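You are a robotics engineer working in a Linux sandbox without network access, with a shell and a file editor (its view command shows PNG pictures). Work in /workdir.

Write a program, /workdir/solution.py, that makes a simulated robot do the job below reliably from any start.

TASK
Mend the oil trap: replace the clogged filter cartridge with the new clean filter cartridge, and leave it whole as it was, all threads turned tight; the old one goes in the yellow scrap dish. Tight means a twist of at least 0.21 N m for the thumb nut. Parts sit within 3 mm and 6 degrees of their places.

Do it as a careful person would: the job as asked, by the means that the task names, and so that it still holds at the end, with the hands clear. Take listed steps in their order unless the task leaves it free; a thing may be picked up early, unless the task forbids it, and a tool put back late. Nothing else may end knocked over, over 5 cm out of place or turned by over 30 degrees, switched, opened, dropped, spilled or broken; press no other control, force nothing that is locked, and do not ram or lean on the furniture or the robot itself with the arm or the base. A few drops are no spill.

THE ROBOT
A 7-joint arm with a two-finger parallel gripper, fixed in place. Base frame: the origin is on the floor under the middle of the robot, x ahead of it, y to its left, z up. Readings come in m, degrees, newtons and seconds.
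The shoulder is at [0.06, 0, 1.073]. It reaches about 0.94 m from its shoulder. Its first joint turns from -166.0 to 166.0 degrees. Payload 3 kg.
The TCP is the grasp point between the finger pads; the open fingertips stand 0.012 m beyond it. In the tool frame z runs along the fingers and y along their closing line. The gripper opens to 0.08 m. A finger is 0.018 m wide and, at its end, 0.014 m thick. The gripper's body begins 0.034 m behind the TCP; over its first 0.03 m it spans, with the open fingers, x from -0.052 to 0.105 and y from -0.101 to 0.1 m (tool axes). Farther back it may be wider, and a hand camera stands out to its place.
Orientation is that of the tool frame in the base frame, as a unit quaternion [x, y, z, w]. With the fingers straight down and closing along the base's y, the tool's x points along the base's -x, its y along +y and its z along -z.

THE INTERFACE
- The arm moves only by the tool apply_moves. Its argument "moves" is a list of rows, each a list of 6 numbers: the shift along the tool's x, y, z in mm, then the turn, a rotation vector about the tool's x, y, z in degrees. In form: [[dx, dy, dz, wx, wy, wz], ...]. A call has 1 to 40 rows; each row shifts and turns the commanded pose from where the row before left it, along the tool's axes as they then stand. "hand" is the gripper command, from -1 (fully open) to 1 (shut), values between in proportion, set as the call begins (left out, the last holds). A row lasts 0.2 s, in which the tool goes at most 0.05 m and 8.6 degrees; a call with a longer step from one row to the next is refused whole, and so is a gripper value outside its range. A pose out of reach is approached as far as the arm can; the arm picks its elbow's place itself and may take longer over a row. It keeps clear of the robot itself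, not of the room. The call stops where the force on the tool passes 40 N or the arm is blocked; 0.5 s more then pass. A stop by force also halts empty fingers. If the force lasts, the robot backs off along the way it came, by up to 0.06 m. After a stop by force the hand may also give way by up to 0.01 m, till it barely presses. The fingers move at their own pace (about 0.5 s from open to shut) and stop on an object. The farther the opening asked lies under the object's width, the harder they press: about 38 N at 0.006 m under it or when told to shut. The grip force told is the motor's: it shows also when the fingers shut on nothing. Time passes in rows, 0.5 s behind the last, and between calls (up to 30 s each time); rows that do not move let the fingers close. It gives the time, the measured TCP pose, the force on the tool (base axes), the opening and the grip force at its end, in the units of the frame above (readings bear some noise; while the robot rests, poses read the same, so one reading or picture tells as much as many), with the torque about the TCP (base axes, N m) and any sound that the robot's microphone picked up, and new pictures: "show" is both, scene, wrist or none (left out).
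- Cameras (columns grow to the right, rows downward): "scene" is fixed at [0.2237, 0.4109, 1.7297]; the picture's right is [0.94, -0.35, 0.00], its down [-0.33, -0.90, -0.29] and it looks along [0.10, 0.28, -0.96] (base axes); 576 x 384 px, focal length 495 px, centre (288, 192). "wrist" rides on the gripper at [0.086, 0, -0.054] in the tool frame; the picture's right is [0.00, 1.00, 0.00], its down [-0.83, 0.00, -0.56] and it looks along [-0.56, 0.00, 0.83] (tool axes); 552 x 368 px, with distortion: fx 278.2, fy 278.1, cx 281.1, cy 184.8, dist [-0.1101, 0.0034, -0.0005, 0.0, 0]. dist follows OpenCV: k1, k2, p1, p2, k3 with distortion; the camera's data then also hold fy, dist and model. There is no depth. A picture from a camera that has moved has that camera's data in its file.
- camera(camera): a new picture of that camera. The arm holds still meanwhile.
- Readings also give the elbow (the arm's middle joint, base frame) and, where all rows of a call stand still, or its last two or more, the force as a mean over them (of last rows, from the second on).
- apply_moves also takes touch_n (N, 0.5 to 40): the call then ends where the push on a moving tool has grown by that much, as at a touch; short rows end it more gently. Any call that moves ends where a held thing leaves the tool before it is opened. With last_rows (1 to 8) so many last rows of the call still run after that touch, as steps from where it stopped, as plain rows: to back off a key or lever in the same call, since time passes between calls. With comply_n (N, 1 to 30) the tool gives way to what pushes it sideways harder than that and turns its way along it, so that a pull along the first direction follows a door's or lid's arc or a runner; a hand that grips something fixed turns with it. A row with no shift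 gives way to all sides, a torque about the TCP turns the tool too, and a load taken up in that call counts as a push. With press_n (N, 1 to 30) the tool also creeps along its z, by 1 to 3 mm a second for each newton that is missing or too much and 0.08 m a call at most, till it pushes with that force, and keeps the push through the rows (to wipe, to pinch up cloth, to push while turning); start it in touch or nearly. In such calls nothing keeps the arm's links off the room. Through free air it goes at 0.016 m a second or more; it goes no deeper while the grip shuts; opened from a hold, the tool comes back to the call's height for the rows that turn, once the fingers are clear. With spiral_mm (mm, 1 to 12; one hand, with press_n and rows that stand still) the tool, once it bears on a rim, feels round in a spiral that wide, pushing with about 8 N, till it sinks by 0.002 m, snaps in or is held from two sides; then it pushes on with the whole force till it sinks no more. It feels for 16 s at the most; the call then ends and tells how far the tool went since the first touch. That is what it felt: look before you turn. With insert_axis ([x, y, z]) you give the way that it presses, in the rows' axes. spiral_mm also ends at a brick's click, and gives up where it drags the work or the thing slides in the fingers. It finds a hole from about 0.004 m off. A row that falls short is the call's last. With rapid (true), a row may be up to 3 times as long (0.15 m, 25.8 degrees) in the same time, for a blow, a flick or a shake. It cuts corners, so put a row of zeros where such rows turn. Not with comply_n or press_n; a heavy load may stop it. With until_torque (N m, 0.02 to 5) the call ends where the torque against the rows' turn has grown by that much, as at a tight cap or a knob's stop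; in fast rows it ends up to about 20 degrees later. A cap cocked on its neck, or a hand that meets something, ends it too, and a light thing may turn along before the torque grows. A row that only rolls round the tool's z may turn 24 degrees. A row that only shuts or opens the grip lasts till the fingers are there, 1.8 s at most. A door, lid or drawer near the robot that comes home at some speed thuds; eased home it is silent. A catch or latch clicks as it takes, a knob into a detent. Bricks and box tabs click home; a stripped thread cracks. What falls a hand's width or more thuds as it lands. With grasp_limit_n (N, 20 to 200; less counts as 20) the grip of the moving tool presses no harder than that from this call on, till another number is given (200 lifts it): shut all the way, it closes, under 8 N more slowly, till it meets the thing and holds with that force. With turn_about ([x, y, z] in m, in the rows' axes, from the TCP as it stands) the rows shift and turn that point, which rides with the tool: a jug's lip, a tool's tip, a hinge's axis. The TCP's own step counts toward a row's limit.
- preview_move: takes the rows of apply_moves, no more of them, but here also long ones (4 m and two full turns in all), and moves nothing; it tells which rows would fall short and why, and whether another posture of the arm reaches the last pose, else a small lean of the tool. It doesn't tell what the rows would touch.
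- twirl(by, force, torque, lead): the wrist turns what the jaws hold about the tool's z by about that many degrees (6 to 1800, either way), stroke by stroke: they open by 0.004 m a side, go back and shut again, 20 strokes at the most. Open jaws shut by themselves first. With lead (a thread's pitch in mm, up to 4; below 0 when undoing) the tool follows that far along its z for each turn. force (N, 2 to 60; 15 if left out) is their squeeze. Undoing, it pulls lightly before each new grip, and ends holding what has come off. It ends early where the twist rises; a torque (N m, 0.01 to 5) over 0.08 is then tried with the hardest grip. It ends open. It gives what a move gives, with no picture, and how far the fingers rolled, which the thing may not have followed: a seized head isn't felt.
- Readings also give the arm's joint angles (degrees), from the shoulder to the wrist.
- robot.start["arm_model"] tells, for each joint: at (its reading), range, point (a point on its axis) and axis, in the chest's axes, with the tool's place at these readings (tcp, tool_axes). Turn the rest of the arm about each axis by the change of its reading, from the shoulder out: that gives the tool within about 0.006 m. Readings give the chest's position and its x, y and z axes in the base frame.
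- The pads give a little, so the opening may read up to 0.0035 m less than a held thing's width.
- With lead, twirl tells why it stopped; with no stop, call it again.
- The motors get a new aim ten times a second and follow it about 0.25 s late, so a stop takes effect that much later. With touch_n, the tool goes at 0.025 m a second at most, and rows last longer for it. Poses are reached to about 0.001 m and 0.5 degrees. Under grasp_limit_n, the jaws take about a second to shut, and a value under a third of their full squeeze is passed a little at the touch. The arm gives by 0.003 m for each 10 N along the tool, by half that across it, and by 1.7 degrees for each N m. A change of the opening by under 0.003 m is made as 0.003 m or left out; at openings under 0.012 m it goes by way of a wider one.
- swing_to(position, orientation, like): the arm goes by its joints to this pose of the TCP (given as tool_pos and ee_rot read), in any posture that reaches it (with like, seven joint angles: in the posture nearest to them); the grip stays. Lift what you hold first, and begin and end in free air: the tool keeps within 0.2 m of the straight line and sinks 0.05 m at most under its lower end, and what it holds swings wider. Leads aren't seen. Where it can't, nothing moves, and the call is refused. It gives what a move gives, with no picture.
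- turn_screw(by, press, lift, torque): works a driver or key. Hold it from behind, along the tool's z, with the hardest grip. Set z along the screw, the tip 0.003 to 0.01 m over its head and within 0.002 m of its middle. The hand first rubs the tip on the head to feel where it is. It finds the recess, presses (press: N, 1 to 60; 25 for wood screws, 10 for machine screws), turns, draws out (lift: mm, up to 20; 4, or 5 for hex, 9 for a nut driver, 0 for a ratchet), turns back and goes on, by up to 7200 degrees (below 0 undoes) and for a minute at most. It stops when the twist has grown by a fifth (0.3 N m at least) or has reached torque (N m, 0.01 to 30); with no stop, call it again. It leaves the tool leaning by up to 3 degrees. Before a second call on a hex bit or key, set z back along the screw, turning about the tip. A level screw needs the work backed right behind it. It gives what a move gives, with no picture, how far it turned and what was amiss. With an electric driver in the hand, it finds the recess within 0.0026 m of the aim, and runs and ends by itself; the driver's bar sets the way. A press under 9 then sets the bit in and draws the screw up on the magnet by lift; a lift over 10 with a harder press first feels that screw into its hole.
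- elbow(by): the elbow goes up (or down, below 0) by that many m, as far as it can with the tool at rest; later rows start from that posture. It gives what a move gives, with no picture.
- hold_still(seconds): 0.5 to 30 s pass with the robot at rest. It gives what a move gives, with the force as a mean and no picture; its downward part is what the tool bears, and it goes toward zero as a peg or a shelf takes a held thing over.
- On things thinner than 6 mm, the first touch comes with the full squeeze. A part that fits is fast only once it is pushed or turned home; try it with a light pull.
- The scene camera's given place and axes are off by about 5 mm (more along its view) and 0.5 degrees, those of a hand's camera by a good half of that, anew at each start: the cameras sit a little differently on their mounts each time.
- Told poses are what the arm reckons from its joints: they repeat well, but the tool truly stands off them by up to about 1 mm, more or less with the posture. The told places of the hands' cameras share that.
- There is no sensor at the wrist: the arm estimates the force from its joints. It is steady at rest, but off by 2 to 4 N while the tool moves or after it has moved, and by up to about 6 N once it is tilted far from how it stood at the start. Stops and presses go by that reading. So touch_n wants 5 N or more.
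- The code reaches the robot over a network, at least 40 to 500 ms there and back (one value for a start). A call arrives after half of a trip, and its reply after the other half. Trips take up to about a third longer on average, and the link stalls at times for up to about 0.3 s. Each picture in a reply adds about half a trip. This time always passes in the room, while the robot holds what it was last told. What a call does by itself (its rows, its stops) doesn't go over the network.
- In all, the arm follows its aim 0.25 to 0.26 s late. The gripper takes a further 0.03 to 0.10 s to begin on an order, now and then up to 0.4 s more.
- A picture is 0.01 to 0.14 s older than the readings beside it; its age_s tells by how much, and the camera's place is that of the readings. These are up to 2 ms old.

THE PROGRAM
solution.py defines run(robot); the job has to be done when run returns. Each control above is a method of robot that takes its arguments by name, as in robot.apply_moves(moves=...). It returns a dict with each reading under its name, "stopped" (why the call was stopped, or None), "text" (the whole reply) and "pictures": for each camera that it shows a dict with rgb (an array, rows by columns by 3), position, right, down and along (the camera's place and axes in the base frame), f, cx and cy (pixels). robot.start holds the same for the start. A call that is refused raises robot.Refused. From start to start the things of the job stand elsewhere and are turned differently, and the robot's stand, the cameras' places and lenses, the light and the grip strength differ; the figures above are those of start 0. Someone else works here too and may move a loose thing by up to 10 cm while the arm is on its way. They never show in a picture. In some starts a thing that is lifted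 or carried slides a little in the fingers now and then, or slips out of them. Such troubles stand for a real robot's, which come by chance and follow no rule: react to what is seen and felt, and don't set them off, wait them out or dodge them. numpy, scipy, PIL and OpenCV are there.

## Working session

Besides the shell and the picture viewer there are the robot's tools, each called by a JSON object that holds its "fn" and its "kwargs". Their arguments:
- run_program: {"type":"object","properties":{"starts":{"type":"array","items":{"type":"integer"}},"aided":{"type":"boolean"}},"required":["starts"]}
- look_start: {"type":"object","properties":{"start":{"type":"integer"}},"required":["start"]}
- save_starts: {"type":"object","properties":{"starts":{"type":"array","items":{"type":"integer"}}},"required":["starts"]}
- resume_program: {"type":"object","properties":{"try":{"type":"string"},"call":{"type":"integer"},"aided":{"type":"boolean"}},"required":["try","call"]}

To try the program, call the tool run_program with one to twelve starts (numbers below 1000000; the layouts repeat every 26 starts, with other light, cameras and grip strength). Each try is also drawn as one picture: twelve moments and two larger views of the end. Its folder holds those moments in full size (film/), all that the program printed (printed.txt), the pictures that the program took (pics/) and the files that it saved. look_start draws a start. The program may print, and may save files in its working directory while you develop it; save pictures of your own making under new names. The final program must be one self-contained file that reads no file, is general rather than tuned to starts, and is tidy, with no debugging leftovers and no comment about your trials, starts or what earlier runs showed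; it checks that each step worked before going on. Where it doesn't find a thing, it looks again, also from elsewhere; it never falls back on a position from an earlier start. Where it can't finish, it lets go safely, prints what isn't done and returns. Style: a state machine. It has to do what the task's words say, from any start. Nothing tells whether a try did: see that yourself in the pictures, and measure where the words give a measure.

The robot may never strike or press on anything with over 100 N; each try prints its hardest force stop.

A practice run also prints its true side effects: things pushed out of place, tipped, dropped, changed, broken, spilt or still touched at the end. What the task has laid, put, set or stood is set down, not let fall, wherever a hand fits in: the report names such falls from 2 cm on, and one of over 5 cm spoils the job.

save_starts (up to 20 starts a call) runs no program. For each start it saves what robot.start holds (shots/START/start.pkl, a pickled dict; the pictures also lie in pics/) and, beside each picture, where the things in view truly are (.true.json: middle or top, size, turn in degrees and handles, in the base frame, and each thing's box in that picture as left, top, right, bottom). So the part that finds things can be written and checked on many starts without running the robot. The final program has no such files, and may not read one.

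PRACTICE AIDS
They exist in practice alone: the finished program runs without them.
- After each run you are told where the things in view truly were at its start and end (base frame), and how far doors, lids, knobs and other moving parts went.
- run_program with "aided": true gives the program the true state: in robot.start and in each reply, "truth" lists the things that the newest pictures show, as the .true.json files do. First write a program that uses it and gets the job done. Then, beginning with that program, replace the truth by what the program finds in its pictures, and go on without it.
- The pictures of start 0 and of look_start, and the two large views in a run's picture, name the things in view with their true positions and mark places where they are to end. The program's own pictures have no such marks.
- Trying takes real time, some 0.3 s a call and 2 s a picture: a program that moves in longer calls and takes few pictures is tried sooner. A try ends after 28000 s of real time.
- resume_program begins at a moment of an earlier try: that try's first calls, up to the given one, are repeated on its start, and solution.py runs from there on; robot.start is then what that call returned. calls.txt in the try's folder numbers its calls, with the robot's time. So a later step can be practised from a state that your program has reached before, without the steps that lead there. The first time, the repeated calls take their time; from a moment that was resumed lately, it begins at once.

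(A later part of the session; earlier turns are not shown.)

{"fn": "run_program", "kwargs": {"starts": [24,33,307,312,314,331,368,387,388,393,403,300], "aided": true}}

```text
start 24: the program ran to its end; ended at 993 s after 458 calls; force stops 0; side effects: none; picture: runs/070_start24/film.png
truly, at the start (base frame, m): oil trap base middle [0.242, 0.685, 0.787], turned -19.0 degrees; clean filter cartridge middle [0.44, 0.648, 0.753], turned 71.0 degrees; trap bowl middle [0.242, 0.685, 0.788], turned -19.0 degrees; clamp bar middle [0.242, 0.685, 0.827], turned -19.0 degrees; thumb nut middle [0.19, 0.704, 0.84], turned -19.0 degrees; thumb nut middle [0.295, 0.666, 0.84], turned -19.0 degrees; clogged filter cartridge middle [0.242, 0.685, 0.78], turned -19.0 degrees; yellow scrap dish top [0.047, 0.793, 0.732], turned 0.0 degrees
truly, at the end (base frame, m): oil trap base middle [0.242, 0.684, 0.787], turned -20.0 degrees; clean filter cartridge middle [0.242, 0.684, 0.78], turned 55.0 degrees; trap bowl middle [0.242, 0.685, 0.788], turned -18.0 degrees; clamp bar middle [0.242, 0.684, 0.827], turned -20.0 degrees; thumb nut middle [0.189, 0.703, 0.84], turned 179.0 degrees; thumb nut middle [0.295, 0.666, 0.84], turned -79.0 degrees; clogged filter cartridge middle [0.048, 0.793, 0.757], turned -2.0 degrees; yellow scrap dish top [0.047, 0.793, 0.732], turned 0.0 degrees; parts board middle [0.237, 0.712, 0.727], turned 0.0 degrees; scrap dish middle [0.047, 0.793, 0.74], turned 0.0 degrees
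Trying to fit the clean cartridge: the arm did not get where it was sent (stopped in row 7: the held thing left the tool; the commanded pose is now the measured one).
The oil trap is mended, and the clogged cartridge is in the scrap dish.
calls 458 sim 992s real 1282s cpu 91s

start 33: the program ran to its end; ended at 977 s after 447 calls; force stops 0; side effects: none; picture: runs/070_start33/film.png
truly, at the start (base frame, m): oil trap base middle [0.365, 0.655, 0.787], turned 5.0 degrees; clean filter cartridge middle [0.527, 0.696, 0.753], turned 139.0 degrees; trap bowl middle [0.365, 0.655, 0.788], turned 5.0 degrees; clamp bar middle [0.365, 0.655, 0.827], turned 5.0 degrees; thumb nut middle [0.309, 0.65, 0.84], turned 5.0 degrees; thumb nut middle [0.421, 0.66, 0.84], turned 5.0 degrees; clogged filter cartridge middle [0.365, 0.655, 0.78], turned 5.0 degrees; yellow scrap dish top [0.16, 0.773, 0.732], turned 3.0 degrees
truly, at the end (base frame, m): oil trap base middle [0.365, 0.653, 0.787], turned 2.0 degrees; clean filter cartridge middle [0.365, 0.653, 0.78], turned 135.0 degrees; trap bowl middle [0.365, 0.653, 0.788], turned -57.0 degrees; clamp bar middle [0.365, 0.653, 0.827], turned 2.0 degrees; thumb nut middle [0.309, 0.65, 0.84], turned -26.0 degrees; thumb nut middle [0.421, 0.655, 0.84], turned -33.0 degrees; clogged filter cartridge middle [0.162, 0.771, 0.757], turned 23.0 degrees; yellow scrap dish top [0.16, 0.773, 0.732], turned 3.0 degrees; parts board middle [0.354, 0.702, 0.727], turned 3.0 degrees; scrap dish middle [0.16, 0.773, 0.74], turned 3.0 degrees
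The oil trap is mended, and the clogged cartridge is in the scrap dish.
calls 447 sim 976s real 1251s cpu 45s

start 307: the program ran to its end; ended at 745 s after 406 calls; force stops 0; side effects: none; picture: runs/070_start307/film.png
truly, at the start (base frame, m): oil trap base middle [0.403, 0.566, 0.787], turned 14.0 degrees; clean filter cartridge middle [0.279, 0.454, 0.753], turned 54.0 degrees; trap bowl middle [0.403, 0.566, 0.788], turned 14.0 degrees; clamp bar middle [0.403, 0.566, 0.827], turned 14.0 degrees; thumb nut middle [0.349, 0.552, 0.84], turned 14.0 degrees; thumb nut middle [0.457, 0.579, 0.84], turned 14.0 degrees; clogged filter cartridge middle [0.403, 0.566, 0.78], turned 14.0 degrees; yellow scrap dish top [0.145, 0.456, 0.732], turned -16.0 degrees; scrap dish middle [0.145, 0.456, 0.74], turned -16.0 degrees; parts board middle [0.276, 0.502, 0.727], turned 4.0 degrees
truly, at the end (base frame, m): oil trap base middle [0.403, 0.565, 0.787], turned 13.0 degrees; clean filter cartridge middle [0.403, 0.565, 0.78], turned -3.0 degrees; trap bowl middle [0.403, 0.564, 0.788], turned -57.0 degrees; clamp bar middle [0.404, 0.565, 0.827], turned 13.0 degrees; thumb nut middle [0.348, 0.552, 0.84], turned -89.0 degrees; thumb nut middle [0.458, 0.578, 0.84], turned 121.0 degrees; clogged filter cartridge middle [0.145, 0.455, 0.757], turned 34.0 degrees; yellow scrap dish top [0.145, 0.456, 0.732], turned -16.0 degrees; parts board middle [0.276, 0.502, 0.727], turned 4.0 degrees; scrap dish middle [0.145, 0.456, 0.74], turned -16.0 degrees; yellow toner plug middle [0.584, 0.542, 0.726], turned -180.0 degrees; yellow toner plug middle [0.606, 0.602, 0.726], turned 180.0 degrees; purple toner plug middle [0.627, 0.542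, 0.726], turned -180.0 degrees; purple toner plug middle [0.648, 0.602, 0.726], turned 180.0 degrees; oil trap leaflet middle [0.15, 0.803, 0.853], turned 4.0 degrees; red toner plug middle [0.669, 0.542, 0.726], turned -180.0 degrees
The oil trap is mended, and the clogged cartridge is in the scrap dish.
calls 406 sim 745s real 1049s cpu 40s

start 312: the program ran to its end; ended at 531 s after 236 calls; force stops 0; side effects: none; picture: runs/070_start312/film.png
truly, at the start (base frame, m): oil trap base middle [0.326, 0.672, 0.787], turned 18.0 degrees; clean filter cartridge middle [0.593, 0.614, 0.739], turned 86.0 degrees; trap bowl middle [0.326, 0.672, 0.788], turned 18.0 degrees; clamp bar middle [0.326, 0.672, 0.827], turned 18.0 degrees; thumb nut middle [0.273, 0.654, 0.84], turned 18.0 degrees; thumb nut middle [0.379, 0.689, 0.84], turned 18.0 degrees; clogged filter cartridge middle [0.326, 0.672, 0.78], turned 18.0 degrees; yellow scrap dish top [0.12, 0.785, 0.732], turned 0.0 degrees
truly, at the end (base frame, m): oil trap base middle [0.326, 0.673, 0.787], turned 19.0 degrees; clean filter cartridge middle [0.17, 0.692, 0.746], turned 179.0 degrees; trap bowl middle [0.12, 0.595, 0.761], turned 44.0 degrees; clamp bar middle [0.399, 0.575, 0.734], turned 0.0 degrees; thumb nut middle [0.089, 0.666, 0.735], turned -74.0 degrees; thumb nut middle [0.531, 0.583, 0.735], turned -120.0 degrees; clogged filter cartridge middle [0.119, 0.784, 0.757], turned 36.0 degrees; yellow scrap dish top [0.12, 0.785, 0.732], turned 0.0 degrees; scrap dish middle [0.12, 0.785, 0.74], turned 0.0 degrees; parts board middle [0.31, 0.705, 0.727], turned 0.0 degrees; purple face towel middle [-0.126, 0.8, 0.743], its own corners [[-0.204, 0.728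, 0.728], [-0.047, 0.722, 0.739], [-0.055, 0.864, 0.753], [-0.182, 0.816, 0.763]], 29% lying open; white towel dish middle [-0.125, 0.8, 0.74], turned 0.0 degrees; oil trap leaflet middle [0.357, 1.018, 0.853], turned -13.0 degrees
Trying to fit the clean cartridge: the arm did not get where it was sent (stopped in row 4: the held thing left the tool; the commanded pose is now the measured one).
Trying to fit the clean cartridge: the clean cartridge cannot be brought to its place as it is held.
Trying to fit the clean cartridge: the clean cartridge cannot be brought to its place as it is held.
Trying to fit the clean cartridge: the clean cartridge cannot be brought to its place as it is held.
Trying to fit the clean cartridge: the clean cartridge cannot be brought to its place as it is held.
Not done: fit the clean cartridge; gather the fallen parts; fit the bowl; fit the clamp bar; screw on the thumb nuts; tighten the thumb nuts; put the trap back; check the work.
calls 236 sim 531s real 753s cpu 81s

start 314: the program ran to its end; ended at 807 s after 421 calls; force stops 0; side effects: none; picture: runs/070_start314/film.png
truly, at the start (base frame, m): oil trap base middle [0.321, 0.637, 0.787], turned -12.0 degrees; clean filter cartridge middle [0.505, 0.746, 0.753], turned 67.0 degrees; trap bowl middle [0.321, 0.637, 0.788], turned -12.0 degrees; clamp bar middle [0.321, 0.637, 0.827], turned -12.0 degrees; thumb nut middle [0.266, 0.648, 0.84], turned -12.0 degrees; thumb nut middle [0.376, 0.625, 0.84], turned -12.0 degrees; clogged filter cartridge middle [0.321, 0.637, 0.78], turned -12.0 degrees; yellow scrap dish top [0.179, 0.787, 0.732], turned 0.0 degrees; purple face towel middle [-0.076, 0.8, 0.743], its own corners [[-0.154, 0.728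, 0.728], [0.003, 0.722, 0.739], [-0.005, 0.864, 0.753], [-0.132, 0.816, 0.763]], 29% lying open; white towel dish middle [-0.075, 0.8, 0.74], turned 0.0 degrees
truly, at the end (base frame, m): oil trap base middle [0.325, 0.638, 0.787], turned -15.0 degrees; clean filter cartridge middle [0.325, 0.638, 0.78], turned 12.0 degrees; trap bowl middle [0.325, 0.639, 0.788], turned 66.0 degrees; clamp bar middle [0.325, 0.638, 0.827], turned -15.0 degrees; thumb nut middle [0.271, 0.652, 0.84], turned -32.0 degrees; thumb nut middle [0.379, 0.624, 0.84], turned 42.0 degrees; clogged filter cartridge middle [0.181, 0.788, 0.757], turned -169.0 degrees; yellow scrap dish top [0.179, 0.787, 0.732], turned 0.0 degrees; parts board middle [0.369, 0.708, 0.727], turned 0.0 degrees; scrap dish middle [0.179, 0.787, 0.74], turned 0.0 degrees
The oil trap is mended, and the clogged cartridge is in the scrap dish.
calls 421 sim 806s real 1077s cpu 44s

start 331: the program ran to its end; ended at 912 s after 432 calls; force stops 0; side effects: none; picture: runs/070_start331/film.png
truly, at the start (base frame, m): oil trap base middle [0.353, 0.68, 0.787], turned 37.0 degrees; clean filter cartridge middle [0.538, 0.717, 0.753], turned -4.0 degrees; trap bowl middle [0.353, 0.68, 0.788], turned 37.0 degrees; clamp bar middle [0.353, 0.68, 0.827], turned 37.0 degrees; thumb nut middle [0.309, 0.646, 0.84], turned 37.0 degrees; thumb nut middle [0.398, 0.713, 0.84], turned 37.0 degrees; clogged filter cartridge middle [0.353, 0.68, 0.78], turned 37.0 degrees; yellow scrap dish top [0.163, 0.798, 0.732], turned -4.0 degrees
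truly, at the end (base frame, m): oil trap base middle [0.359, 0.677, 0.787], turned 36.0 degrees; clean filter cartridge middle [0.359, 0.677, 0.78], turned 5.0 degrees; trap bowl middle [0.359, 0.677, 0.788], turned 97.0 degrees; clamp bar middle [0.359, 0.678, 0.827], turned 36.0 degrees; thumb nut middle [0.314, 0.644, 0.84], turned -118.0 degrees; thumb nut middle [0.404, 0.71, 0.84], turned 166.0 degrees; clogged filter cartridge middle [0.163, 0.779, 0.757], turned 54.0 degrees; yellow scrap dish top [0.163, 0.798, 0.732], turned -4.0 degrees; parts board middle [0.346, 0.705, 0.727], turned -4.0 degrees; scrap dish middle [0.163, 0.798, 0.74], turned -4.0 degrees; oil trap leaflet middle [0.317, 1.002, 0.853], turned 4.0 degrees
The oil trap is mended, and the clogged cartridge is in the scrap dish.
calls 432 sim 911s real 1191s cpu 42s

start 368: the program ran to its end; ended at 919 s after 444 calls; force stops 0; side effects: none; picture: runs/070_start368/film.png
truly, at the start (base frame, m): oil trap base middle [0.354, 0.747, 0.787], turned 49.0 degrees; clean filter cartridge middle [0.544, 0.683, 0.753], turned -111.0 degrees; trap bowl middle [0.354, 0.747, 0.788], turned 49.0 degrees; clamp bar middle [0.354, 0.747, 0.827], turned 49.0 degrees; thumb nut middle [0.317, 0.705, 0.84], turned 49.0 degrees; thumb nut middle [0.391, 0.789, 0.84], turned 49.0 degrees; clogged filter cartridge middle [0.354, 0.747, 0.78], turned 49.0 degrees; yellow scrap dish top [0.141, 0.796, 0.732], turned -3.0 degrees; purple face towel middle [-0.126, 0.8, 0.743], its own corners [[-0.204, 0.728, 0.728], [-0.047, 0.722, 0.739], [-0.055, 0.864, 0.753], [-0.182, 0.816, 0.763]], 29% lying open
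truly, at the end (base frame, m): oil trap base middle [0.354, 0.747, 0.787], turned 49.0 degrees; clean filter cartridge middle [0.354, 0.747, 0.78], turned -18.0 degrees; trap bowl middle [0.354, 0.746, 0.788], turned 128.0 degrees; clamp bar middle [0.354, 0.747, 0.827], turned 49.0 degrees; thumb nut middle [0.317, 0.705, 0.84], turned -112.0 degrees; thumb nut middle [0.39, 0.789, 0.84], turned -82.0 degrees; clogged filter cartridge middle [0.138, 0.786, 0.757], turned 65.0 degrees; yellow scrap dish top [0.141, 0.796, 0.732], turned -3.0 degrees; parts board middle [0.327, 0.707, 0.727], turned -3.0 degrees; scrap dish middle [0.141, 0.796, 0.74], turned -3.0 degrees; oil trap leaflet middle [0.316, 1.002, 0.853], turned -4.0 degrees; yellow toner plug middle [0.634, 0.742, 0.726], turned -180.0 degrees
The oil trap is mended, and the clogged cartridge is in the scrap dish.
calls 444 sim 918s real 1228s cpu 46s

start 387: the program ran to its end; ended at 1019 s after 453 calls; force stops 0; side effects: none; picture: runs/070_start387/film.png
truly, at the start (base frame, m): oil trap base middle [0.379, 0.703, 0.787], turned -3.0 degrees; clean filter cartridge middle [0.477, 0.559, 0.753], turned -130.0 degrees; trap bowl middle [0.379, 0.703, 0.788], turned -3.0 degrees; clamp bar middle [0.379, 0.703, 0.827], turned -3.0 degrees; thumb nut middle [0.323, 0.706, 0.84], turned -3.0 degrees; thumb nut middle [0.435, 0.7, 0.84], turned -3.0 degrees; clogged filter cartridge middle [0.379, 0.703, 0.78], turned -3.0 degrees; yellow scrap dish top [0.187, 0.7, 0.732], turned -1.0 degrees; parts board middle [0.375, 0.616, 0.727], turned -1.0 degrees
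truly, at the end (base frame, m): oil trap base middle [0.381, 0.701, 0.787], turned -7.0 degrees; clean filter cartridge middle [0.381, 0.701, 0.78], turned -89.0 degrees; trap bowl middle [0.381, 0.701, 0.788], turned 24.0 degrees; clamp bar middle [0.381, 0.701, 0.827], turned -7.0 degrees; thumb nut middle [0.326, 0.707, 0.84], turned -129.0 degrees; thumb nut middle [0.437, 0.694, 0.84], turned -141.0 degrees; clogged filter cartridge middle [0.186, 0.701, 0.757], turned 11.0 degrees; yellow scrap dish top [0.186, 0.7, 0.732], turned -1.0 degrees; parts board middle [0.375, 0.617, 0.727], turned -1.0 degrees; scrap dish middle [0.186, 0.7, 0.74], turned -1.0 degrees; oil trap leaflet middle [0.284, 0.924, 0.853], turned -7.0 degrees; yellow toner plug middle [0.684, 0.642, 0.726], turned -180.0 degrees
Trying to take off the thumb nuts: the first thumb nut has slipped out of the fingers.
The oil trap is mended, and the clogged cartridge is in the scrap dish.
calls 453 sim 1018s real 1340s cpu 114s

start 388: the program ran to its end; ended at 862 s after 420 calls; force stops 0; side effects: none; picture: runs/070_start388/film.png
truly, at the start (base frame, m): oil trap base middle [0.243, 0.685, 0.787], turned -20.0 degrees; clean filter cartridge middle [0.44, 0.648, 0.753], turned 71.0 degrees; trap bowl middle [0.243, 0.685, 0.788], turned -20.0 degrees; clamp bar middle [0.243, 0.685, 0.827], turned -20.0 degrees; thumb nut middle [0.19, 0.703, 0.84], turned -20.0 degrees; thumb nut middle [0.295, 0.666, 0.84], turned -20.0 degrees; clogged filter cartridge middle [0.243, 0.685, 0.78], turned -20.0 degrees; yellow scrap dish top [0.047, 0.793, 0.732], turned 0.0 degrees
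truly, at the end (base frame, m): oil trap base middle [0.242, 0.681, 0.787], turned -20.0 degrees; clean filter cartridge middle [0.242, 0.682, 0.78], turned 98.0 degrees; trap bowl middle [0.241, 0.681, 0.788], turned -37.0 degrees; clamp bar middle [0.241, 0.682, 0.827], turned -20.0 degrees; thumb nut middle [0.189, 0.7, 0.84], turned 153.0 degrees; thumb nut middle [0.294, 0.662, 0.84], turned -130.0 degrees; clogged filter cartridge middle [0.047, 0.794, 0.757], turned -3.0 degrees; yellow scrap dish top [0.047, 0.793, 0.732], turned 0.0 degrees; parts board middle [0.237, 0.712, 0.727], turned 0.0 degrees; scrap dish middle [0.047, 0.793, 0.74], turned 0.0 degrees
Trying to fit the bowl: the arm did not get where it was sent (stopped in row 6: the held thing left the tool; the commanded pose is now the measured one).
The oil trap is mended, and the clogged cartridge is in the scrap dish.
calls 420 sim 862s real 1138s cpu 46s

start 393: the program ran to its end; ended at 878 s after 457 calls; force stops 0; side effects: none; picture: runs/070_start393/film.png
truly, at the start (base frame, m): oil trap base middle [0.286, 0.556, 0.787], turned -1.0 degrees; clean filter cartridge middle [0.468, 0.573, 0.753], turned 62.0 degrees; trap bowl middle [0.286, 0.556, 0.788], turned -1.0 degrees; clamp bar middle [0.286, 0.556, 0.827], turned -1.0 degrees; thumb nut middle [0.23, 0.557, 0.84], turned -1.0 degrees; thumb nut middle [0.342, 0.555, 0.84], turned -1.0 degrees; clogged filter cartridge middle [0.286, 0.556, 0.78], turned -1.0 degrees; yellow scrap dish top [0.18, 0.689, 0.732], turned 2.0 degrees; scrap dish middle [0.18, 0.689, 0.74], turned 2.0 degrees; parts board middle [0.372, 0.615, 0.727], turned 2.0 degrees
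truly, at the end (base frame, m): oil trap base middle [0.286, 0.554, 0.787], turned -3.0 degrees; clean filter cartridge middle [0.286, 0.555, 0.78], turned 20.0 degrees; trap bowl middle [0.287, 0.554, 0.788], turned 16.0 degrees; clamp bar middle [0.286, 0.555, 0.827], turned -3.0 degrees; thumb nut middle [0.23, 0.558, 0.84], turned -29.0 degrees; thumb nut middle [0.342, 0.551, 0.84], turned -99.0 degrees; clogged filter cartridge middle [0.182, 0.69, 0.757], turned 12.0 degrees; yellow scrap dish top [0.18, 0.69, 0.732], turned 2.0 degrees; parts board middle [0.372, 0.615, 0.727], turned 2.0 degrees; scrap dish middle [0.18, 0.69, 0.74], turned 2.0 degrees
Trying to fit the clean cartridge: the arm did not get where it was sent (stopped in row 13: the held thing left the tool; the commanded pose is now the measured one).
The oil trap is mended, and the clogged cartridge is in the scrap dish.
calls 457 sim 878s real 1196s cpu 69s

start 403: the program ran to its end; ended at 808 s after 418 calls; force stops 0; side effects: none; picture: runs/070_start403/film.png
truly, at the start (base frame, m): oil trap base middle [0.456, 0.605, 0.787], turned -7.0 degrees; clean filter cartridge middle [0.607, 0.562, 0.753], turned 125.0 degrees; trap bowl middle [0.456, 0.605, 0.788], turned -7.0 degrees; clamp bar middle [0.456, 0.605, 0.827], turned -7.0 degrees; thumb nut middle [0.401, 0.612, 0.84], turned -7.0 degrees; thumb nut middle [0.512, 0.598, 0.84], turned -7.0 degrees; clogged filter cartridge middle [0.456, 0.605, 0.78], turned -7.0 degrees; yellow scrap dish top [0.251, 0.696, 0.732], turned -4.0 degrees; parts board middle [0.435, 0.602, 0.727], turned -4.0 degrees; scrap dish middle [0.251, 0.696, 0.74], turned -4.0 degrees
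truly, at the end (base frame, m): oil trap base middle [0.455, 0.603, 0.787], turned -11.0 degrees; clean filter cartridge middle [0.455, 0.603, 0.78], turned 152.0 degrees; trap bowl middle [0.455, 0.603, 0.788], turned -101.0 degrees; clamp bar middle [0.454, 0.603, 0.827], turned -11.0 degrees; thumb nut middle [0.4, 0.613, 0.84], turned -169.0 degrees; thumb nut middle [0.51, 0.592, 0.84], turned 136.0 degrees; clogged filter cartridge middle [0.252, 0.694, 0.757], turned 10.0 degrees; yellow scrap dish top [0.251, 0.696, 0.732], turned -4.0 degrees; parts board middle [0.435, 0.602, 0.727], turned -4.0 degrees; scrap dish middle [0.251, 0.696, 0.74], turned -4.0 degrees; oil trap leaflet middle [0.398, 0.92, 0.853], turned 3.0 degrees; yellow toner plug middle [0.734, 0.642, 0.726], turned -180.0 degrees
The oil trap is mended, and the clogged cartridge is in the scrap dish.
calls 418 sim 808s real 1100s cpu 41s

start 300: the program ran to its end; ended at 805 s after 443 calls; force stops 0; side effects: none; picture: runs/070_start300/film.png
truly, at the start (base frame, m): oil trap base middle [0.289, 0.762, 0.787], turned 25.0 degrees; clean filter cartridge middle [0.465, 0.68, 0.753], turned 125.0 degrees; trap bowl middle [0.289, 0.762, 0.788], turned 25.0 degrees; clamp bar middle [0.289, 0.762, 0.827], turned 25.0 degrees; thumb nut middle [0.238, 0.738, 0.84], turned 25.0 degrees; thumb nut middle [0.34, 0.785, 0.84], turned 25.0 degrees; clogged filter cartridge middle [0.289, 0.762, 0.78], turned 25.0 degrees; yellow scrap dish top [0.07, 0.785, 0.732], turned 0.0 degrees
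truly, at the end (base frame, m): oil trap base middle [0.289, 0.761, 0.787], turned 25.0 degrees; clean filter cartridge middle [0.29, 0.762, 0.78], turned 83.0 degrees; trap bowl middle [0.29, 0.762, 0.788], turned -56.0 degrees; clamp bar middle [0.29, 0.761, 0.827], turned 25.0 degrees; thumb nut middle [0.239, 0.738, 0.84], turned 86.0 degrees; thumb nut middle [0.34, 0.785, 0.84], turned -12.0 degrees; clogged filter cartridge middle [0.07, 0.785, 0.757], turned 16.0 degrees; yellow scrap dish top [0.07, 0.785, 0.732], turned 0.0 degrees; parts board middle [0.26, 0.705, 0.727], turned 0.0 degrees; scrap dish middle [0.07, 0.785, 0.74], turned 0.0 degrees; oil trap leaflet middle [0.261, 1.017, 0.853], turned 4.0 degrees; yellow toner plug middle [0.584, 0.742, 0.726], turned -180.0 degrees
The oil trap is mended, and the clogged cartridge is in the scrap dish.
calls 443 sim 805s real 1129s cpu 41s
```

```bash
cd /workdir && ls && wc -l src/*.py && ls runs | tail -15
```

```text
core.py
dev
pics
runs
shots
solution.py
src
start0
   213 src/a_geom.py
   145 src/b_parts.py
   171 src/c_view.py
   146 src/d_find.py
   182 src/e_arm.py
   397 src/f_bench.py
   261 src/g_eyes.py
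   371 src/h_hand.py
   122 src/i_nuts.py
   253 src/j_job.py
  2261 total
069_start411
069_start412
069_start413
070_start24
070_start300
070_start307
070_start312
070_start314
070_start33
070_start331
070_start368
070_start387
070_start388
070_start393
070_start403
```

```bash
cd /workdir && cat src/f_bench.py
```

```text
# ----------------------------------------------------------------- the bench

HAND_ROOM = 0.005  # the least room that a planned pose leaves round the hand
MAT_MARGIN = 0.075  # the mat under the board shows round it by this much at most
LEAFLET_FOOT = 0.19  # the leaflet stands at least this far behind the board's middle
LYING = tilted(90)
STAND_UP_PITCH = -28.0
NUT_TOPPLE = 14.0  # so near the board the hand falls short of a quarter turn by this, and a nut topples the rest
RIM_CLEARANCE = 0.0145  # a fallen thing may be gripped by its ends this much higher, as over the dish's rim
PUSH_OPENING, PUSH_LIFT, PUSH_STROKE = 0.04, 0.008, 0.03  # with which a finger pushes the bar over
BAR_OFFSETS = (0, 0.03, -0.03, 0.05, -0.05)  # from its middle, at which the loose bar may be gripped or touched
ROLLS = np.arange(ROLL_RANGE[0] + 5, ROLL_RANGE[1], 10)  # that are tried where the hand is free to turn


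def thinned(places):
    """The first places, and ever fewer of the later ones."""
    return places[np.unique(np.geomspace(1, len(places) + 1, 150).astype(int))[:-1] - 1]


def nearest_first(places, here):
    turned = np.abs(wrap(bearing(places[:, :3, 0].T) - bearing(here[:3, 0])))
    return places[np.argsort(length((places - here)[:, :3, 3]) + 0.0007 * turned)]


class Thing:
    """A thing of the job. It rests on the bench, sits on the trap or is in the hand."""

    def __init__(self, name, shape, width=0.0, grip_height=0.0, seat=None, squeeze=200):
        self.name, self.shape, self.width, self.grip_height = name, shape, width, grip_height
        self.seat, self.squeeze = None if seat is None else frame(seat), squeeze
        self.holder, self.local = None, None
        self.fallen_at = None  # where it has dropped out of the fingers, until they have it true again
        self.outlined = not shape.glass  # whether its edges tell where the trap is, as they do until it is taken off

    @property
    def pose(self):
        """None as long as the thing has not been seen."""
        if self.holder is None:
            return self.local
        return None if self.holder.pose is None else self.holder.pose @ self.local

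    @property
    def middle(self):
        return carry(self.pose, self.shape.middle)

    @property
    def lying(self):
        return self.shape.lies(self.pose)

    @property
    def askew(self):
        return not close_by(self.pose, self.shape.levelled(self.pose), np.inf, 10 if self.shape is NUT else 5)

    @property
    def awry(self):
        """Whether a grip on it would not be true enough to fit it."""
        return self.askew or self.shape is NUT and lean(self.pose) > 45

    @property
    def fallen(self):
        return self.fallen_at is not None

    @property
    def tumbled(self):
        """Whether it is looked for in all attitudes; glass shows too faintly for that."""
        return self.fallen and not self.shape.glass

    def is_endwise(self, tool):
        """Whether the fingers of a tool close on its end faces."""
        return abs(tool[:3, 1] @ self.pose[:3, 2]) > 0.7

    def width_for(self, tool):
        return self.shape.height if self.is_endwise(tool) else self.width

    def opening_for(self, tool):
        return min(FULL_OPENING, self.width_for(tool) + (0.019 if self.shape.glass else 0.014))

    def follow(self, tool, pose):
        """Where a tool belongs now that was placed for the thing at another pose."""
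        if self.shape.round and not self.lying:
            return frame((self.pose - pose)[:3, 3]) @ tool
        return self.pose @ inverse(pose) @ tool

    def put(self, pose, holder=None):
        self.holder, self.local = holder, pose if holder is None else inverse(holder.pose) @ pose

    @contextmanager
    def supposed_at(self, place):
        actual = self.holder, self.local
        self.put(place)
        yield
        self.holder, self.local = actual

    def is_part_of(self, thing):
        return thing is self or thing is self.holder


class Bench:
    """What is known of the things, and the choice of grips and places that this allows."""

    def __init__(self):
        self.board = Thing("board", BOARD)
        self.dish = Thing("scrap dish", DISH)
        self.trap = Thing("oil trap", BASE, 0.026, BAR_SEAT + 0.0135)
        self.clean = Thing("clean cartridge", CLEAN, 0.038, 0.041, UP * RECESS_FLOOR, 25)
        self.clogged = Thing("clogged cartridge", CLOGGED, 0.038, 0.041, UP * RECESS_FLOOR, 25)
        self.bowl = Thing("bowl", BOWL, 0.058, 0.049, UP * RECESS_FLOOR, 25)
        self.bar = Thing("clamp bar", BAR, 0.026, 0.0135, UP * BAR_SEAT)
        self.nuts = [Thing(name, NUT, 0.028, 0.0145, (side * STUD_SPACING, 0, NUT_SEAT))
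                     for name, side in (("first thumb nut", -1), ("second thumb nut", 1))]
        for part in (self.clogged, self.bowl, self.bar, *self.nuts):
            part.holder, part.local = self.trap, part.seat
        self.things = [self.dish, self.trap, self.clean, self.clogged, self.bowl, self.bar, *self.nuts]
        self.mat_views = []
        self.blocked = []  # shapes and poses at which setting a thing down has failed
        self.barred = []  # leaning poses of the tool that the arm could not get into

    def others(self, thing):
        """The shapes and poses of all known things but this one and its parts."""
        return [(other.shape, other.pose) for other in self.things
                if not other.is_part_of(thing) and other.pose is not None]

    def whole(self, thing):
        """A thing's shape with the parts that sit on it."""
        shape = thing.shape
        for part in self.things:
            if part.holder is thing:
                shape = shape.with_part(part.shape, part.local, part.outlined)
        return shape

    def fixtures(self, thing):
        """The board's peg, and the leaflet as near as it can be with the thing in front of it."""
        foot = LEAFLET_FOOT
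        if thing.holder is None and thing.pose is not None:
            foot = max(foot, carry(inverse(self.board.pose) @ thing.pose, thing.shape.skin)[:, 1].max() + 0.006)
        return [(PEG, self.board.pose), (LEAFLET, self.board.pose @ frame((0, foot, 0)))]

    def obstacles(self, thing):
        """What a thing and the hand at it keep clear of, with the clogged cartridge's future place."""
        to_come = self.dish_places()[:1] if self.clogged.holder is self.trap and thing is not self.clogged else []
        return self.others(thing) + self.fixtures(thing) + [(CLOGGED, place) for place in to_come]

    def inside(self, thing, points):
        """How far inside a thing's footprint the points lie."""
        return -thing.shape.solids[0].beside(carry(inverse(thing.pose), points))

    def floor(self, points, thing=None):
        """The height of what a thing would stand on at these points."""
        height = BOARD_TOP - BOARD_THICKNESS * (self.inside(self.board, points) < -0.008)
        if thing not in (None, self.dish, self.trap):
            ledges = [(self.trap, BLOCK_TOP), (self.bar, BAR.height)] * thing.fallen
            for support, top in [(self.dish, DISH_FLOOR), *ledges]:
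                if support.pose is not None and support is not thing:
                    height = np.where(self.inside(support, points) > 0, support.pose[2, 3] + top, height)
        return height

    def could_be(self, thing, pose):
        """Whether a thing at a pose would touch the bench or another thing, without being sunk in any of them."""
        skin, middle = carry(pose, thing.shape.skin), carry(pose, thing.shape.middle)
        gaps = [(skin[:, 2] - self.floor(skin).min()).min(), max(0, (skin[:, 2] - self.floor(skin)).min())]
        for shape, place in self.others(thing):
            room = min(gap(thing.shape, pose, shape, place) + 0.001, shape.distance(carry(inverse(place), middle)) - 0.005)
            gaps.append(max(0, room) if shape is DISH else room)
        return -0.0035 < min(gaps) < 0.005

    def bed(self, thing):
        """Takes a thing that seems nearly level for level, and one that seems nearly on the floor for on it."""
        if not thing.askew:
            pose = thing.shape.levelled(thing.pose)
            height = underside(thing.shape, pose) - self.floor(thing.middle, thing)
            thing.put(raised(pose, -height * (abs(height) < 0.004)))

    def on_mat(self, points):
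        """Whether a picture has shown the bare mat at these points."""
        return np.max([view.sample(view.project(points), view.mat) for view in self.mat_views], 0) > 0.5

    def room(self, thing, tool, opening=None):
        """The room round the open hand at a thing, counted up to 2 cm. The fingertips may seem to reach a little
        below a held thing."""
        hand = hand_shape(opening or thing.opening_for(tool))
        skin = carry(tool, hand.skin)
        behind_tips = skin[hand.skin[:, 2] < -0.03]
        lowest = skin[:, 2].min() + 0.0025 * (thing.holder not in (None, self.trap))
        gaps = [gap(hand, tool, shape, pose) for shape, pose in [*self.obstacles(thing), (BOARD, self.board.pose)]
                if carry(pose, shape.skin)[:, 2].max() > lowest and length((pose - tool)[:2, 3]) < shape.span + 0.16]
        return min(0.02, (behind_tips[:, 2] - self.floor(behind_tips)).min(), *gaps)

    def roomiest(self, thing, tools, roll=45, opening=None):
        """Those poses of the tool that are in reach and leave room, the best first."""
        rated = [(self.room(thing, tool, opening), tool) for tool in tools
                 if in_reach(tool) and not any(close_by(tool, barred, 0.08, 20) for barred in self.barred)]
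        rated.sort(key=lambda pair: abs(roll_of(pair[1]) - roll) * 2e-5 + abs(pair[1][2, 1]) * 0.03 - pair[0])
        return [tool for room, tool in rated if room >= HAND_ROOM]

    def grip(self, thing, heading, pitch):
        """The tool's pose for gripping a thing; a lying one is taken near its top or by both ends, by the upright
        hand with the fingertips higher than the board's peg. The hand tilts with a thing that is askew."""
        shape, axes, level = thing.shape, tool_axes(heading, pitch), thing.shape.levelled(thing.pose)
        if thing.lying:
            above_axis = 0.0025 if abs(pitch) > 5 and shape.round else max(0.0025, 0.0235 - shape.half_width)
            along = shape.middle if thing.is_endwise(axes) else max(shape.height - 0.017, shape.height / 1.5) * UP
            point = carry(level, along) - above_axis * axes[:, 2]
        else:
            height = max(thing.grip_height, 0.0015 + np.abs(axes[2]) @ (0.009, 0, FINGERTIP))
            point = carry(level, shape.middle) - shape.middle + height * UP
        return thing.pose @ inverse(level) @ frame(point, axes)

    def grips(self, thing, steepest=40):
        """The grips that a thing allows where it is, the most upright first."""
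        level, shifts = thing.shape.levelled(thing.pose), [np.zeros(3)]
        if not thing.shape.round:
            headings = bearing(level[:3, 0]) + np.array([0, 180])
        elif thing.lying:
            headings = bearing(level[:3, 2]) + np.arange(0, 360, 180 if thing.shape.glass else 90)
        else:
            headings = azimuth(thing.middle) + ROLLS
        if thing is self.bar and thing.holder is None:
            shifts = np.outer(BAR_OFFSETS, thing.pose[:3, 0])
        for pitch, shift in product(range(0, (10 if thing is self.trap else steepest) + 1, 10), shifts):
            tools = [frame(shift) @ self.grip(thing, heading, way) for heading in headings for way in {pitch, -pitch}]
            higher = [raised(tool, RIM_CLEARANCE) for tool in tools
                      if thing.fallen and thing.is_endwise(tool) and thing.shape.half_width > RIM_CLEARANCE]
            yield from (tool for tool in self.roomiest(thing, tools) or self.roomiest(thing, higher)
                        if gap(hand_shape(thing.opening_for(tool)), tool, thing.shape, thing.pose) > 0.003)

    def touches(self, thing):
        """The poses at which one fingertip of the wide open hand lies on a thing, the most upright first."""
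        shape = thing.shape
        summit = thing.middle + (shape.half_width * UP if thing.lying else shape.middle)
        if thing.askew and shape.round:
            summit = max(carry(thing.pose, shape.skin), key=lambda point: point[2])
        for pitch, offset in product((0, 20, -20, 40, -40, 55), [0] if shape.round else BAR_OFFSETS):
            top, headings = summit + offset * thing.pose[:3, 0], azimuth(thing.middle) + ROLLS
            if thing.lying and shape.round:
                headings = bearing(thing.pose[:3, 2]) + np.arange(0, 360, 180 if pitch else 10)
            tips = [(-0.009 * np.sign(pitch), side * (FULL_OPENING / 2 + 0.007), FINGERTIP) for side in (-1, 1)]
            tools = [frame(top, tool_axes(heading, pitch)) @ inverse(frame(tip))
                     for heading in headings for tip in tips]
            yield from self.roomiest(thing, tools, opening=FULL_OPENING)[:12]

    def righting_grips(self, thing):
        """The grips from which a swing of the hand stands a round thing up, or lays it down if it is on its head."""
        level = thing.shape.levelled(thing.pose)
        if not thing.shape.round or lean(level) < 45:
            return []
        if thing.lying:
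            return self.roomiest(thing, [self.grip(thing, bearing(-level[:3, 2]), STAND_UP_PITCH)])
        pitch = STAND_UP_PITCH + 90 - NUT_TOPPLE * (thing.shape is NUT)
        return self.roomiest(thing, [self.grip(thing, heading, pitch) for heading in azimuth(thing.middle) + ROLLS])

    def push_over(self, thing):
        """Where the stroke of the open hand begins and ends that tips the bar from its edge on to its underside, and
        where the bar then lies; None where there is no room for that."""
        if thing is not self.bar or thing.holder or not thing.lying or self.propped(thing):
            return None
        shape, way = thing.shape, -thing.pose[:3, 2]
        place = upright(*thing.pose[:3, 3] + shape.half_width * (way - UP), bearing(thing.pose[:3, 0]))
        if self.footing(shape, carry(place, shape.skin)[None])[0] > 0.02 \
                and all(gap(shape, place, *obstacle) > 0.012 for obstacle in self.obstacles(thing)):
            for grip in self.grips(thing, 0):
                stroke = [frame(PUSH_LIFT * UP + share * PUSH_STROKE * way) @ grip for share in (0, 1)]
                if len(self.roomiest(thing, stroke, opening=PUSH_OPENING)) == 2:
                    return *stroke, place
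        return None

    def propped(self, thing):
        """Whether a loose thing has come to rest on something else, or leaning against it."""
        return thing.askew or underside(thing.shape, thing.pose) > self.floor(thing.middle) + DISH_FLOOR + 0.006

    def handy(self, thing):
        """Whether a thing stands where the upright hand can take it."""
        return not thing.lying and not self.propped(thing) and next(self.grips(thing, 0), None) is not None

    def holds(self, thing, held, goal, roll=45):
        """The tool's poses that bring a thing, held so, to a goal; the best first."""
        spins = [0]
        if thing.shape.round and abs(goal[2, 2]) > 0.99:
            spins = roll - roll_of(goal @ inverse(held)) + np.arange(0, 360, 10)
        elif thing.shape.round:
            spins = np.array([0, 180]) - bearing(held[1])
        tools = goal @ yawed(spins) @ inverse(held)
        return self.roomiest(thing, tools, roll, thing.opening_for(thing.pose @ inverse(held)))

    def hold_like(self, thing, goal, tool):
        """The hold nearest to this pose of the tool that brings a held thing to a goal."""
        if thing.shape.round:
            goal = goal @ upright(0, 0, 0, bearing(tool[:3, 1] @ goal[:3, :3]) - bearing(thing.local[1]))
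        return goal @ inverse(thing.local)

    def footing(self, shape, outlines):
        """The room that the edges of the board, or of the mat, leave round each of a shape's outlines. On the mat,
        it counts for less toward the table's edge."""
        depth = self.inside(self.board, outlines)
        surroundings = outlines + 0.012 * (outlines - outlines.mean(1, keepdims=True)) / shape.span
        surroundings[..., 2] = BOARD_TOP - BOARD_THICKNESS
        on_mat = (depth.max(1) < -0.01) & (depth.min(1) > -MAT_MARGIN) & self.on_mat(surroundings).all(1)
        return np.where(on_mat, 0.021 + 0.1 * (MAT_MARGIN + depth.min(1)), np.minimum(0.05, 3 * depth.min(1)))

    def places(self, thing, tilt=0, taken=()):
        """Free places on the board or the mat for a thing at a tilt, the roomiest first."""
        shape = thing.shape
        points = grid(self.board.pose[:3, 3], 0.36, 0.01)
        points[:, 2] = self.floor(points)
        points = points[(radius(points) > 0.4) & (radius(points) < 0.78)]
        attitudes = yawed([0] if shape.round and tilt % 180 == 0 else range(0, 360, 15), tilted(tilt))
        places = posed(points - UP * underside(shape, attitudes[0] @ frame(-shape.middle)), attitudes)
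        places = places @ frame(-shape.middle)
        skin = shape.skin[::len(shape.skin) // 24]
        room = in_batches(lambda some: self.footing(shape, carry_all(some, skin)), places)
        places, room = places[room > 0.02], room[room > 0.02]
        outline = carry_all(places, skin)
        for other, pose in [*self.obstacles(thing), *self.blocked, *taken]:
            points = carry(inverse(pose), outline)
            for solid in other.solids:
                room = np.minimum(room, (solid.distance if lean(pose) > 45 else solid.beside)(points).min(1))
        far = np.maximum(radius(places[:, :3, 3]) - 0.7, 0)
        order = np.argsort(0.01 * length((places - self.trap.pose)[:, :2, 3]) + 0.3 * far - room)
        return places[order[room[order] > 0.012]]

    def parking(self, thing):
        """Places for a held thing, as upright as its grip allows, that leave room for the parts still to come off
        and for the clean cartridge."""
        taken = []
        for part in (self.bar, self.bowl):
            if part.holder is self.trap:
                taken += [(part.shape, place) for place in self.places(part, taken=taken)[:1]]
        waiting = self.clean.holder is None and self.clean.pose is not None and self.handy(self.clean)
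        tilts = (0, NUT_TOPPLE, 90, 90 + NUT_TOPPLE, 180) if thing.shape is NUT else (0, 90)
        for tilt, reserved in product(tilts, (taken, [])):
            for place in thinned(self.places(thing, tilt, reserved)):
                tools = self.holds(thing, thing.local, place, roll_of(thing.holder.pose))
                if tools and (tilt or self.room(thing, tools[0], thing.opening_for(thing.holder.pose)) > 2 * HAND_ROOM):
                    with thing.supposed_at(thing.shape.levelled(place)):
                        usable = (tilt < 45 or self.righting_grips(thing) or self.push_over(thing)) \
                            and (not waiting or self.handy(self.clean))
                    if usable:
                        yield place

    def dish_places(self):
        """Places for a cartridge on the dish's floor: standing, from its middle toward the robot, or else lying."""
        inward = -turn("z", azimuth(self.dish.middle))[:, 0]
        feet = self.dish.pose[:3, 3] + DISH_FLOOR * UP + np.outer([0, 0.01, 0.02, 0.03], inward)
        lying = posed(feet[:1] + CLOGGED.half_width * UP, yawed(range(0, 360, 45), LYING)) @ frame(-CLOGGED.middle)
        return [frame(foot) for foot in feet if self.inside(self.dish, foot) > 0.032] + [*lying]

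    def stud_reach(self, pose):
        return radius(carry(pose, [nut.seat[:3, 3] for nut in self.nuts])).max()

    def way_is_free(self, thing, place, fixed=()):
        """Whether a thing can go straight to a place without coming closer to the other things or the fixed ones."""
        path = [blend(thing.pose, place, share) for share in np.linspace(0, 1, 7)]
        for other in [*self.others(thing), *fixed]:
            gaps = [gap(thing.shape, pose, *other) for pose in path]
            if gaps[-1] < 0.003 or min(gaps) < min(0.008, gaps[0], gaps[-1]) - 0.001:
                return False
        return True

    def can_slide(self, thing, place):
        """Whether a thing can slide straight to a place, staying on the board or on the mat."""
        depth, present = (self.inside(self.board, carry(pose, thing.shape.skin)).min() for pose in (place, thing.pose))
        if underside(thing.shape, place) > BOARD_TOP - BOARD_THICKNESS / 2:
            return depth > min(0, present) and self.inside(self.board, carry(place, thing.shape.middle)) > 0.01 \
                and self.way_is_free(thing, place, self.fixtures(thing))
        return depth > -MAT_MARGIN and self.way_is_free(thing, place, [*self.fixtures(thing), (BOARD, self.board.pose)])

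    def trap_place(self):
        """The nearest place for the trap at which both nuts are well in reach."""
        here, footprint = self.trap.pose, BASE.solids[0].rim(0, 0.02)[0]
        for place in nearest_first(posed(grid(here[:3, 3], 0.16, 0.01), yawed(range(-24, 25, 8), here[:3, :3])), here):
            if self.stud_reach(place) < 0.78 and self.inside(self.board, carry(place, footprint)).min() > 0.003 \
                    and all(gap(BASE, place, *obstacle) > 0.02 for obstacle in self.obstacles(self.trap)) \
                    and self.way_is_free(self.trap, place):
                return place
        raise Trouble("there is no free place for the trap within reach")

    def way_out(self, thing):
        """A touch on a thing's top, and the nearest place where it is easily gripped to which that can draw it.
        A lying thing is drawn lengthways, so that it does not roll. None if there is no such way."""
        here, touches = thing.pose, [*islice(self.touches(thing), 40)]
        points = grid(here[:3, 3], 0.15, 0.012)
        if thing.lying and thing.shape.round:
            points = carry(here, np.outer(np.arange(-0.15, 0.15, 0.008), UP))
        for place in nearest_first(posed(points, [here]), here):
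            if touches and self.can_slide(thing, place):
                with thing.supposed_at(place):
                    room = max((self.room(thing, grip) for grip in self.grips(thing, 40 * thing.lying)), default=0)
                if room > (1.4 if thing.lying else 2) * HAND_ROOM:
                    shifts = [frame((place - here)[:3, 3] * share) for share in np.linspace(1, 0.1, 7)]
                    for touch in touches:
                        if all(self.roomiest(thing, [shift @ touch], opening=FULL_OPENING) for shift in shifts):
                            return touch, place
        return None

    def can_get_at(self, thing):
        return next(self.grips(thing), None) is not None or self.way_out(thing) is not None
```

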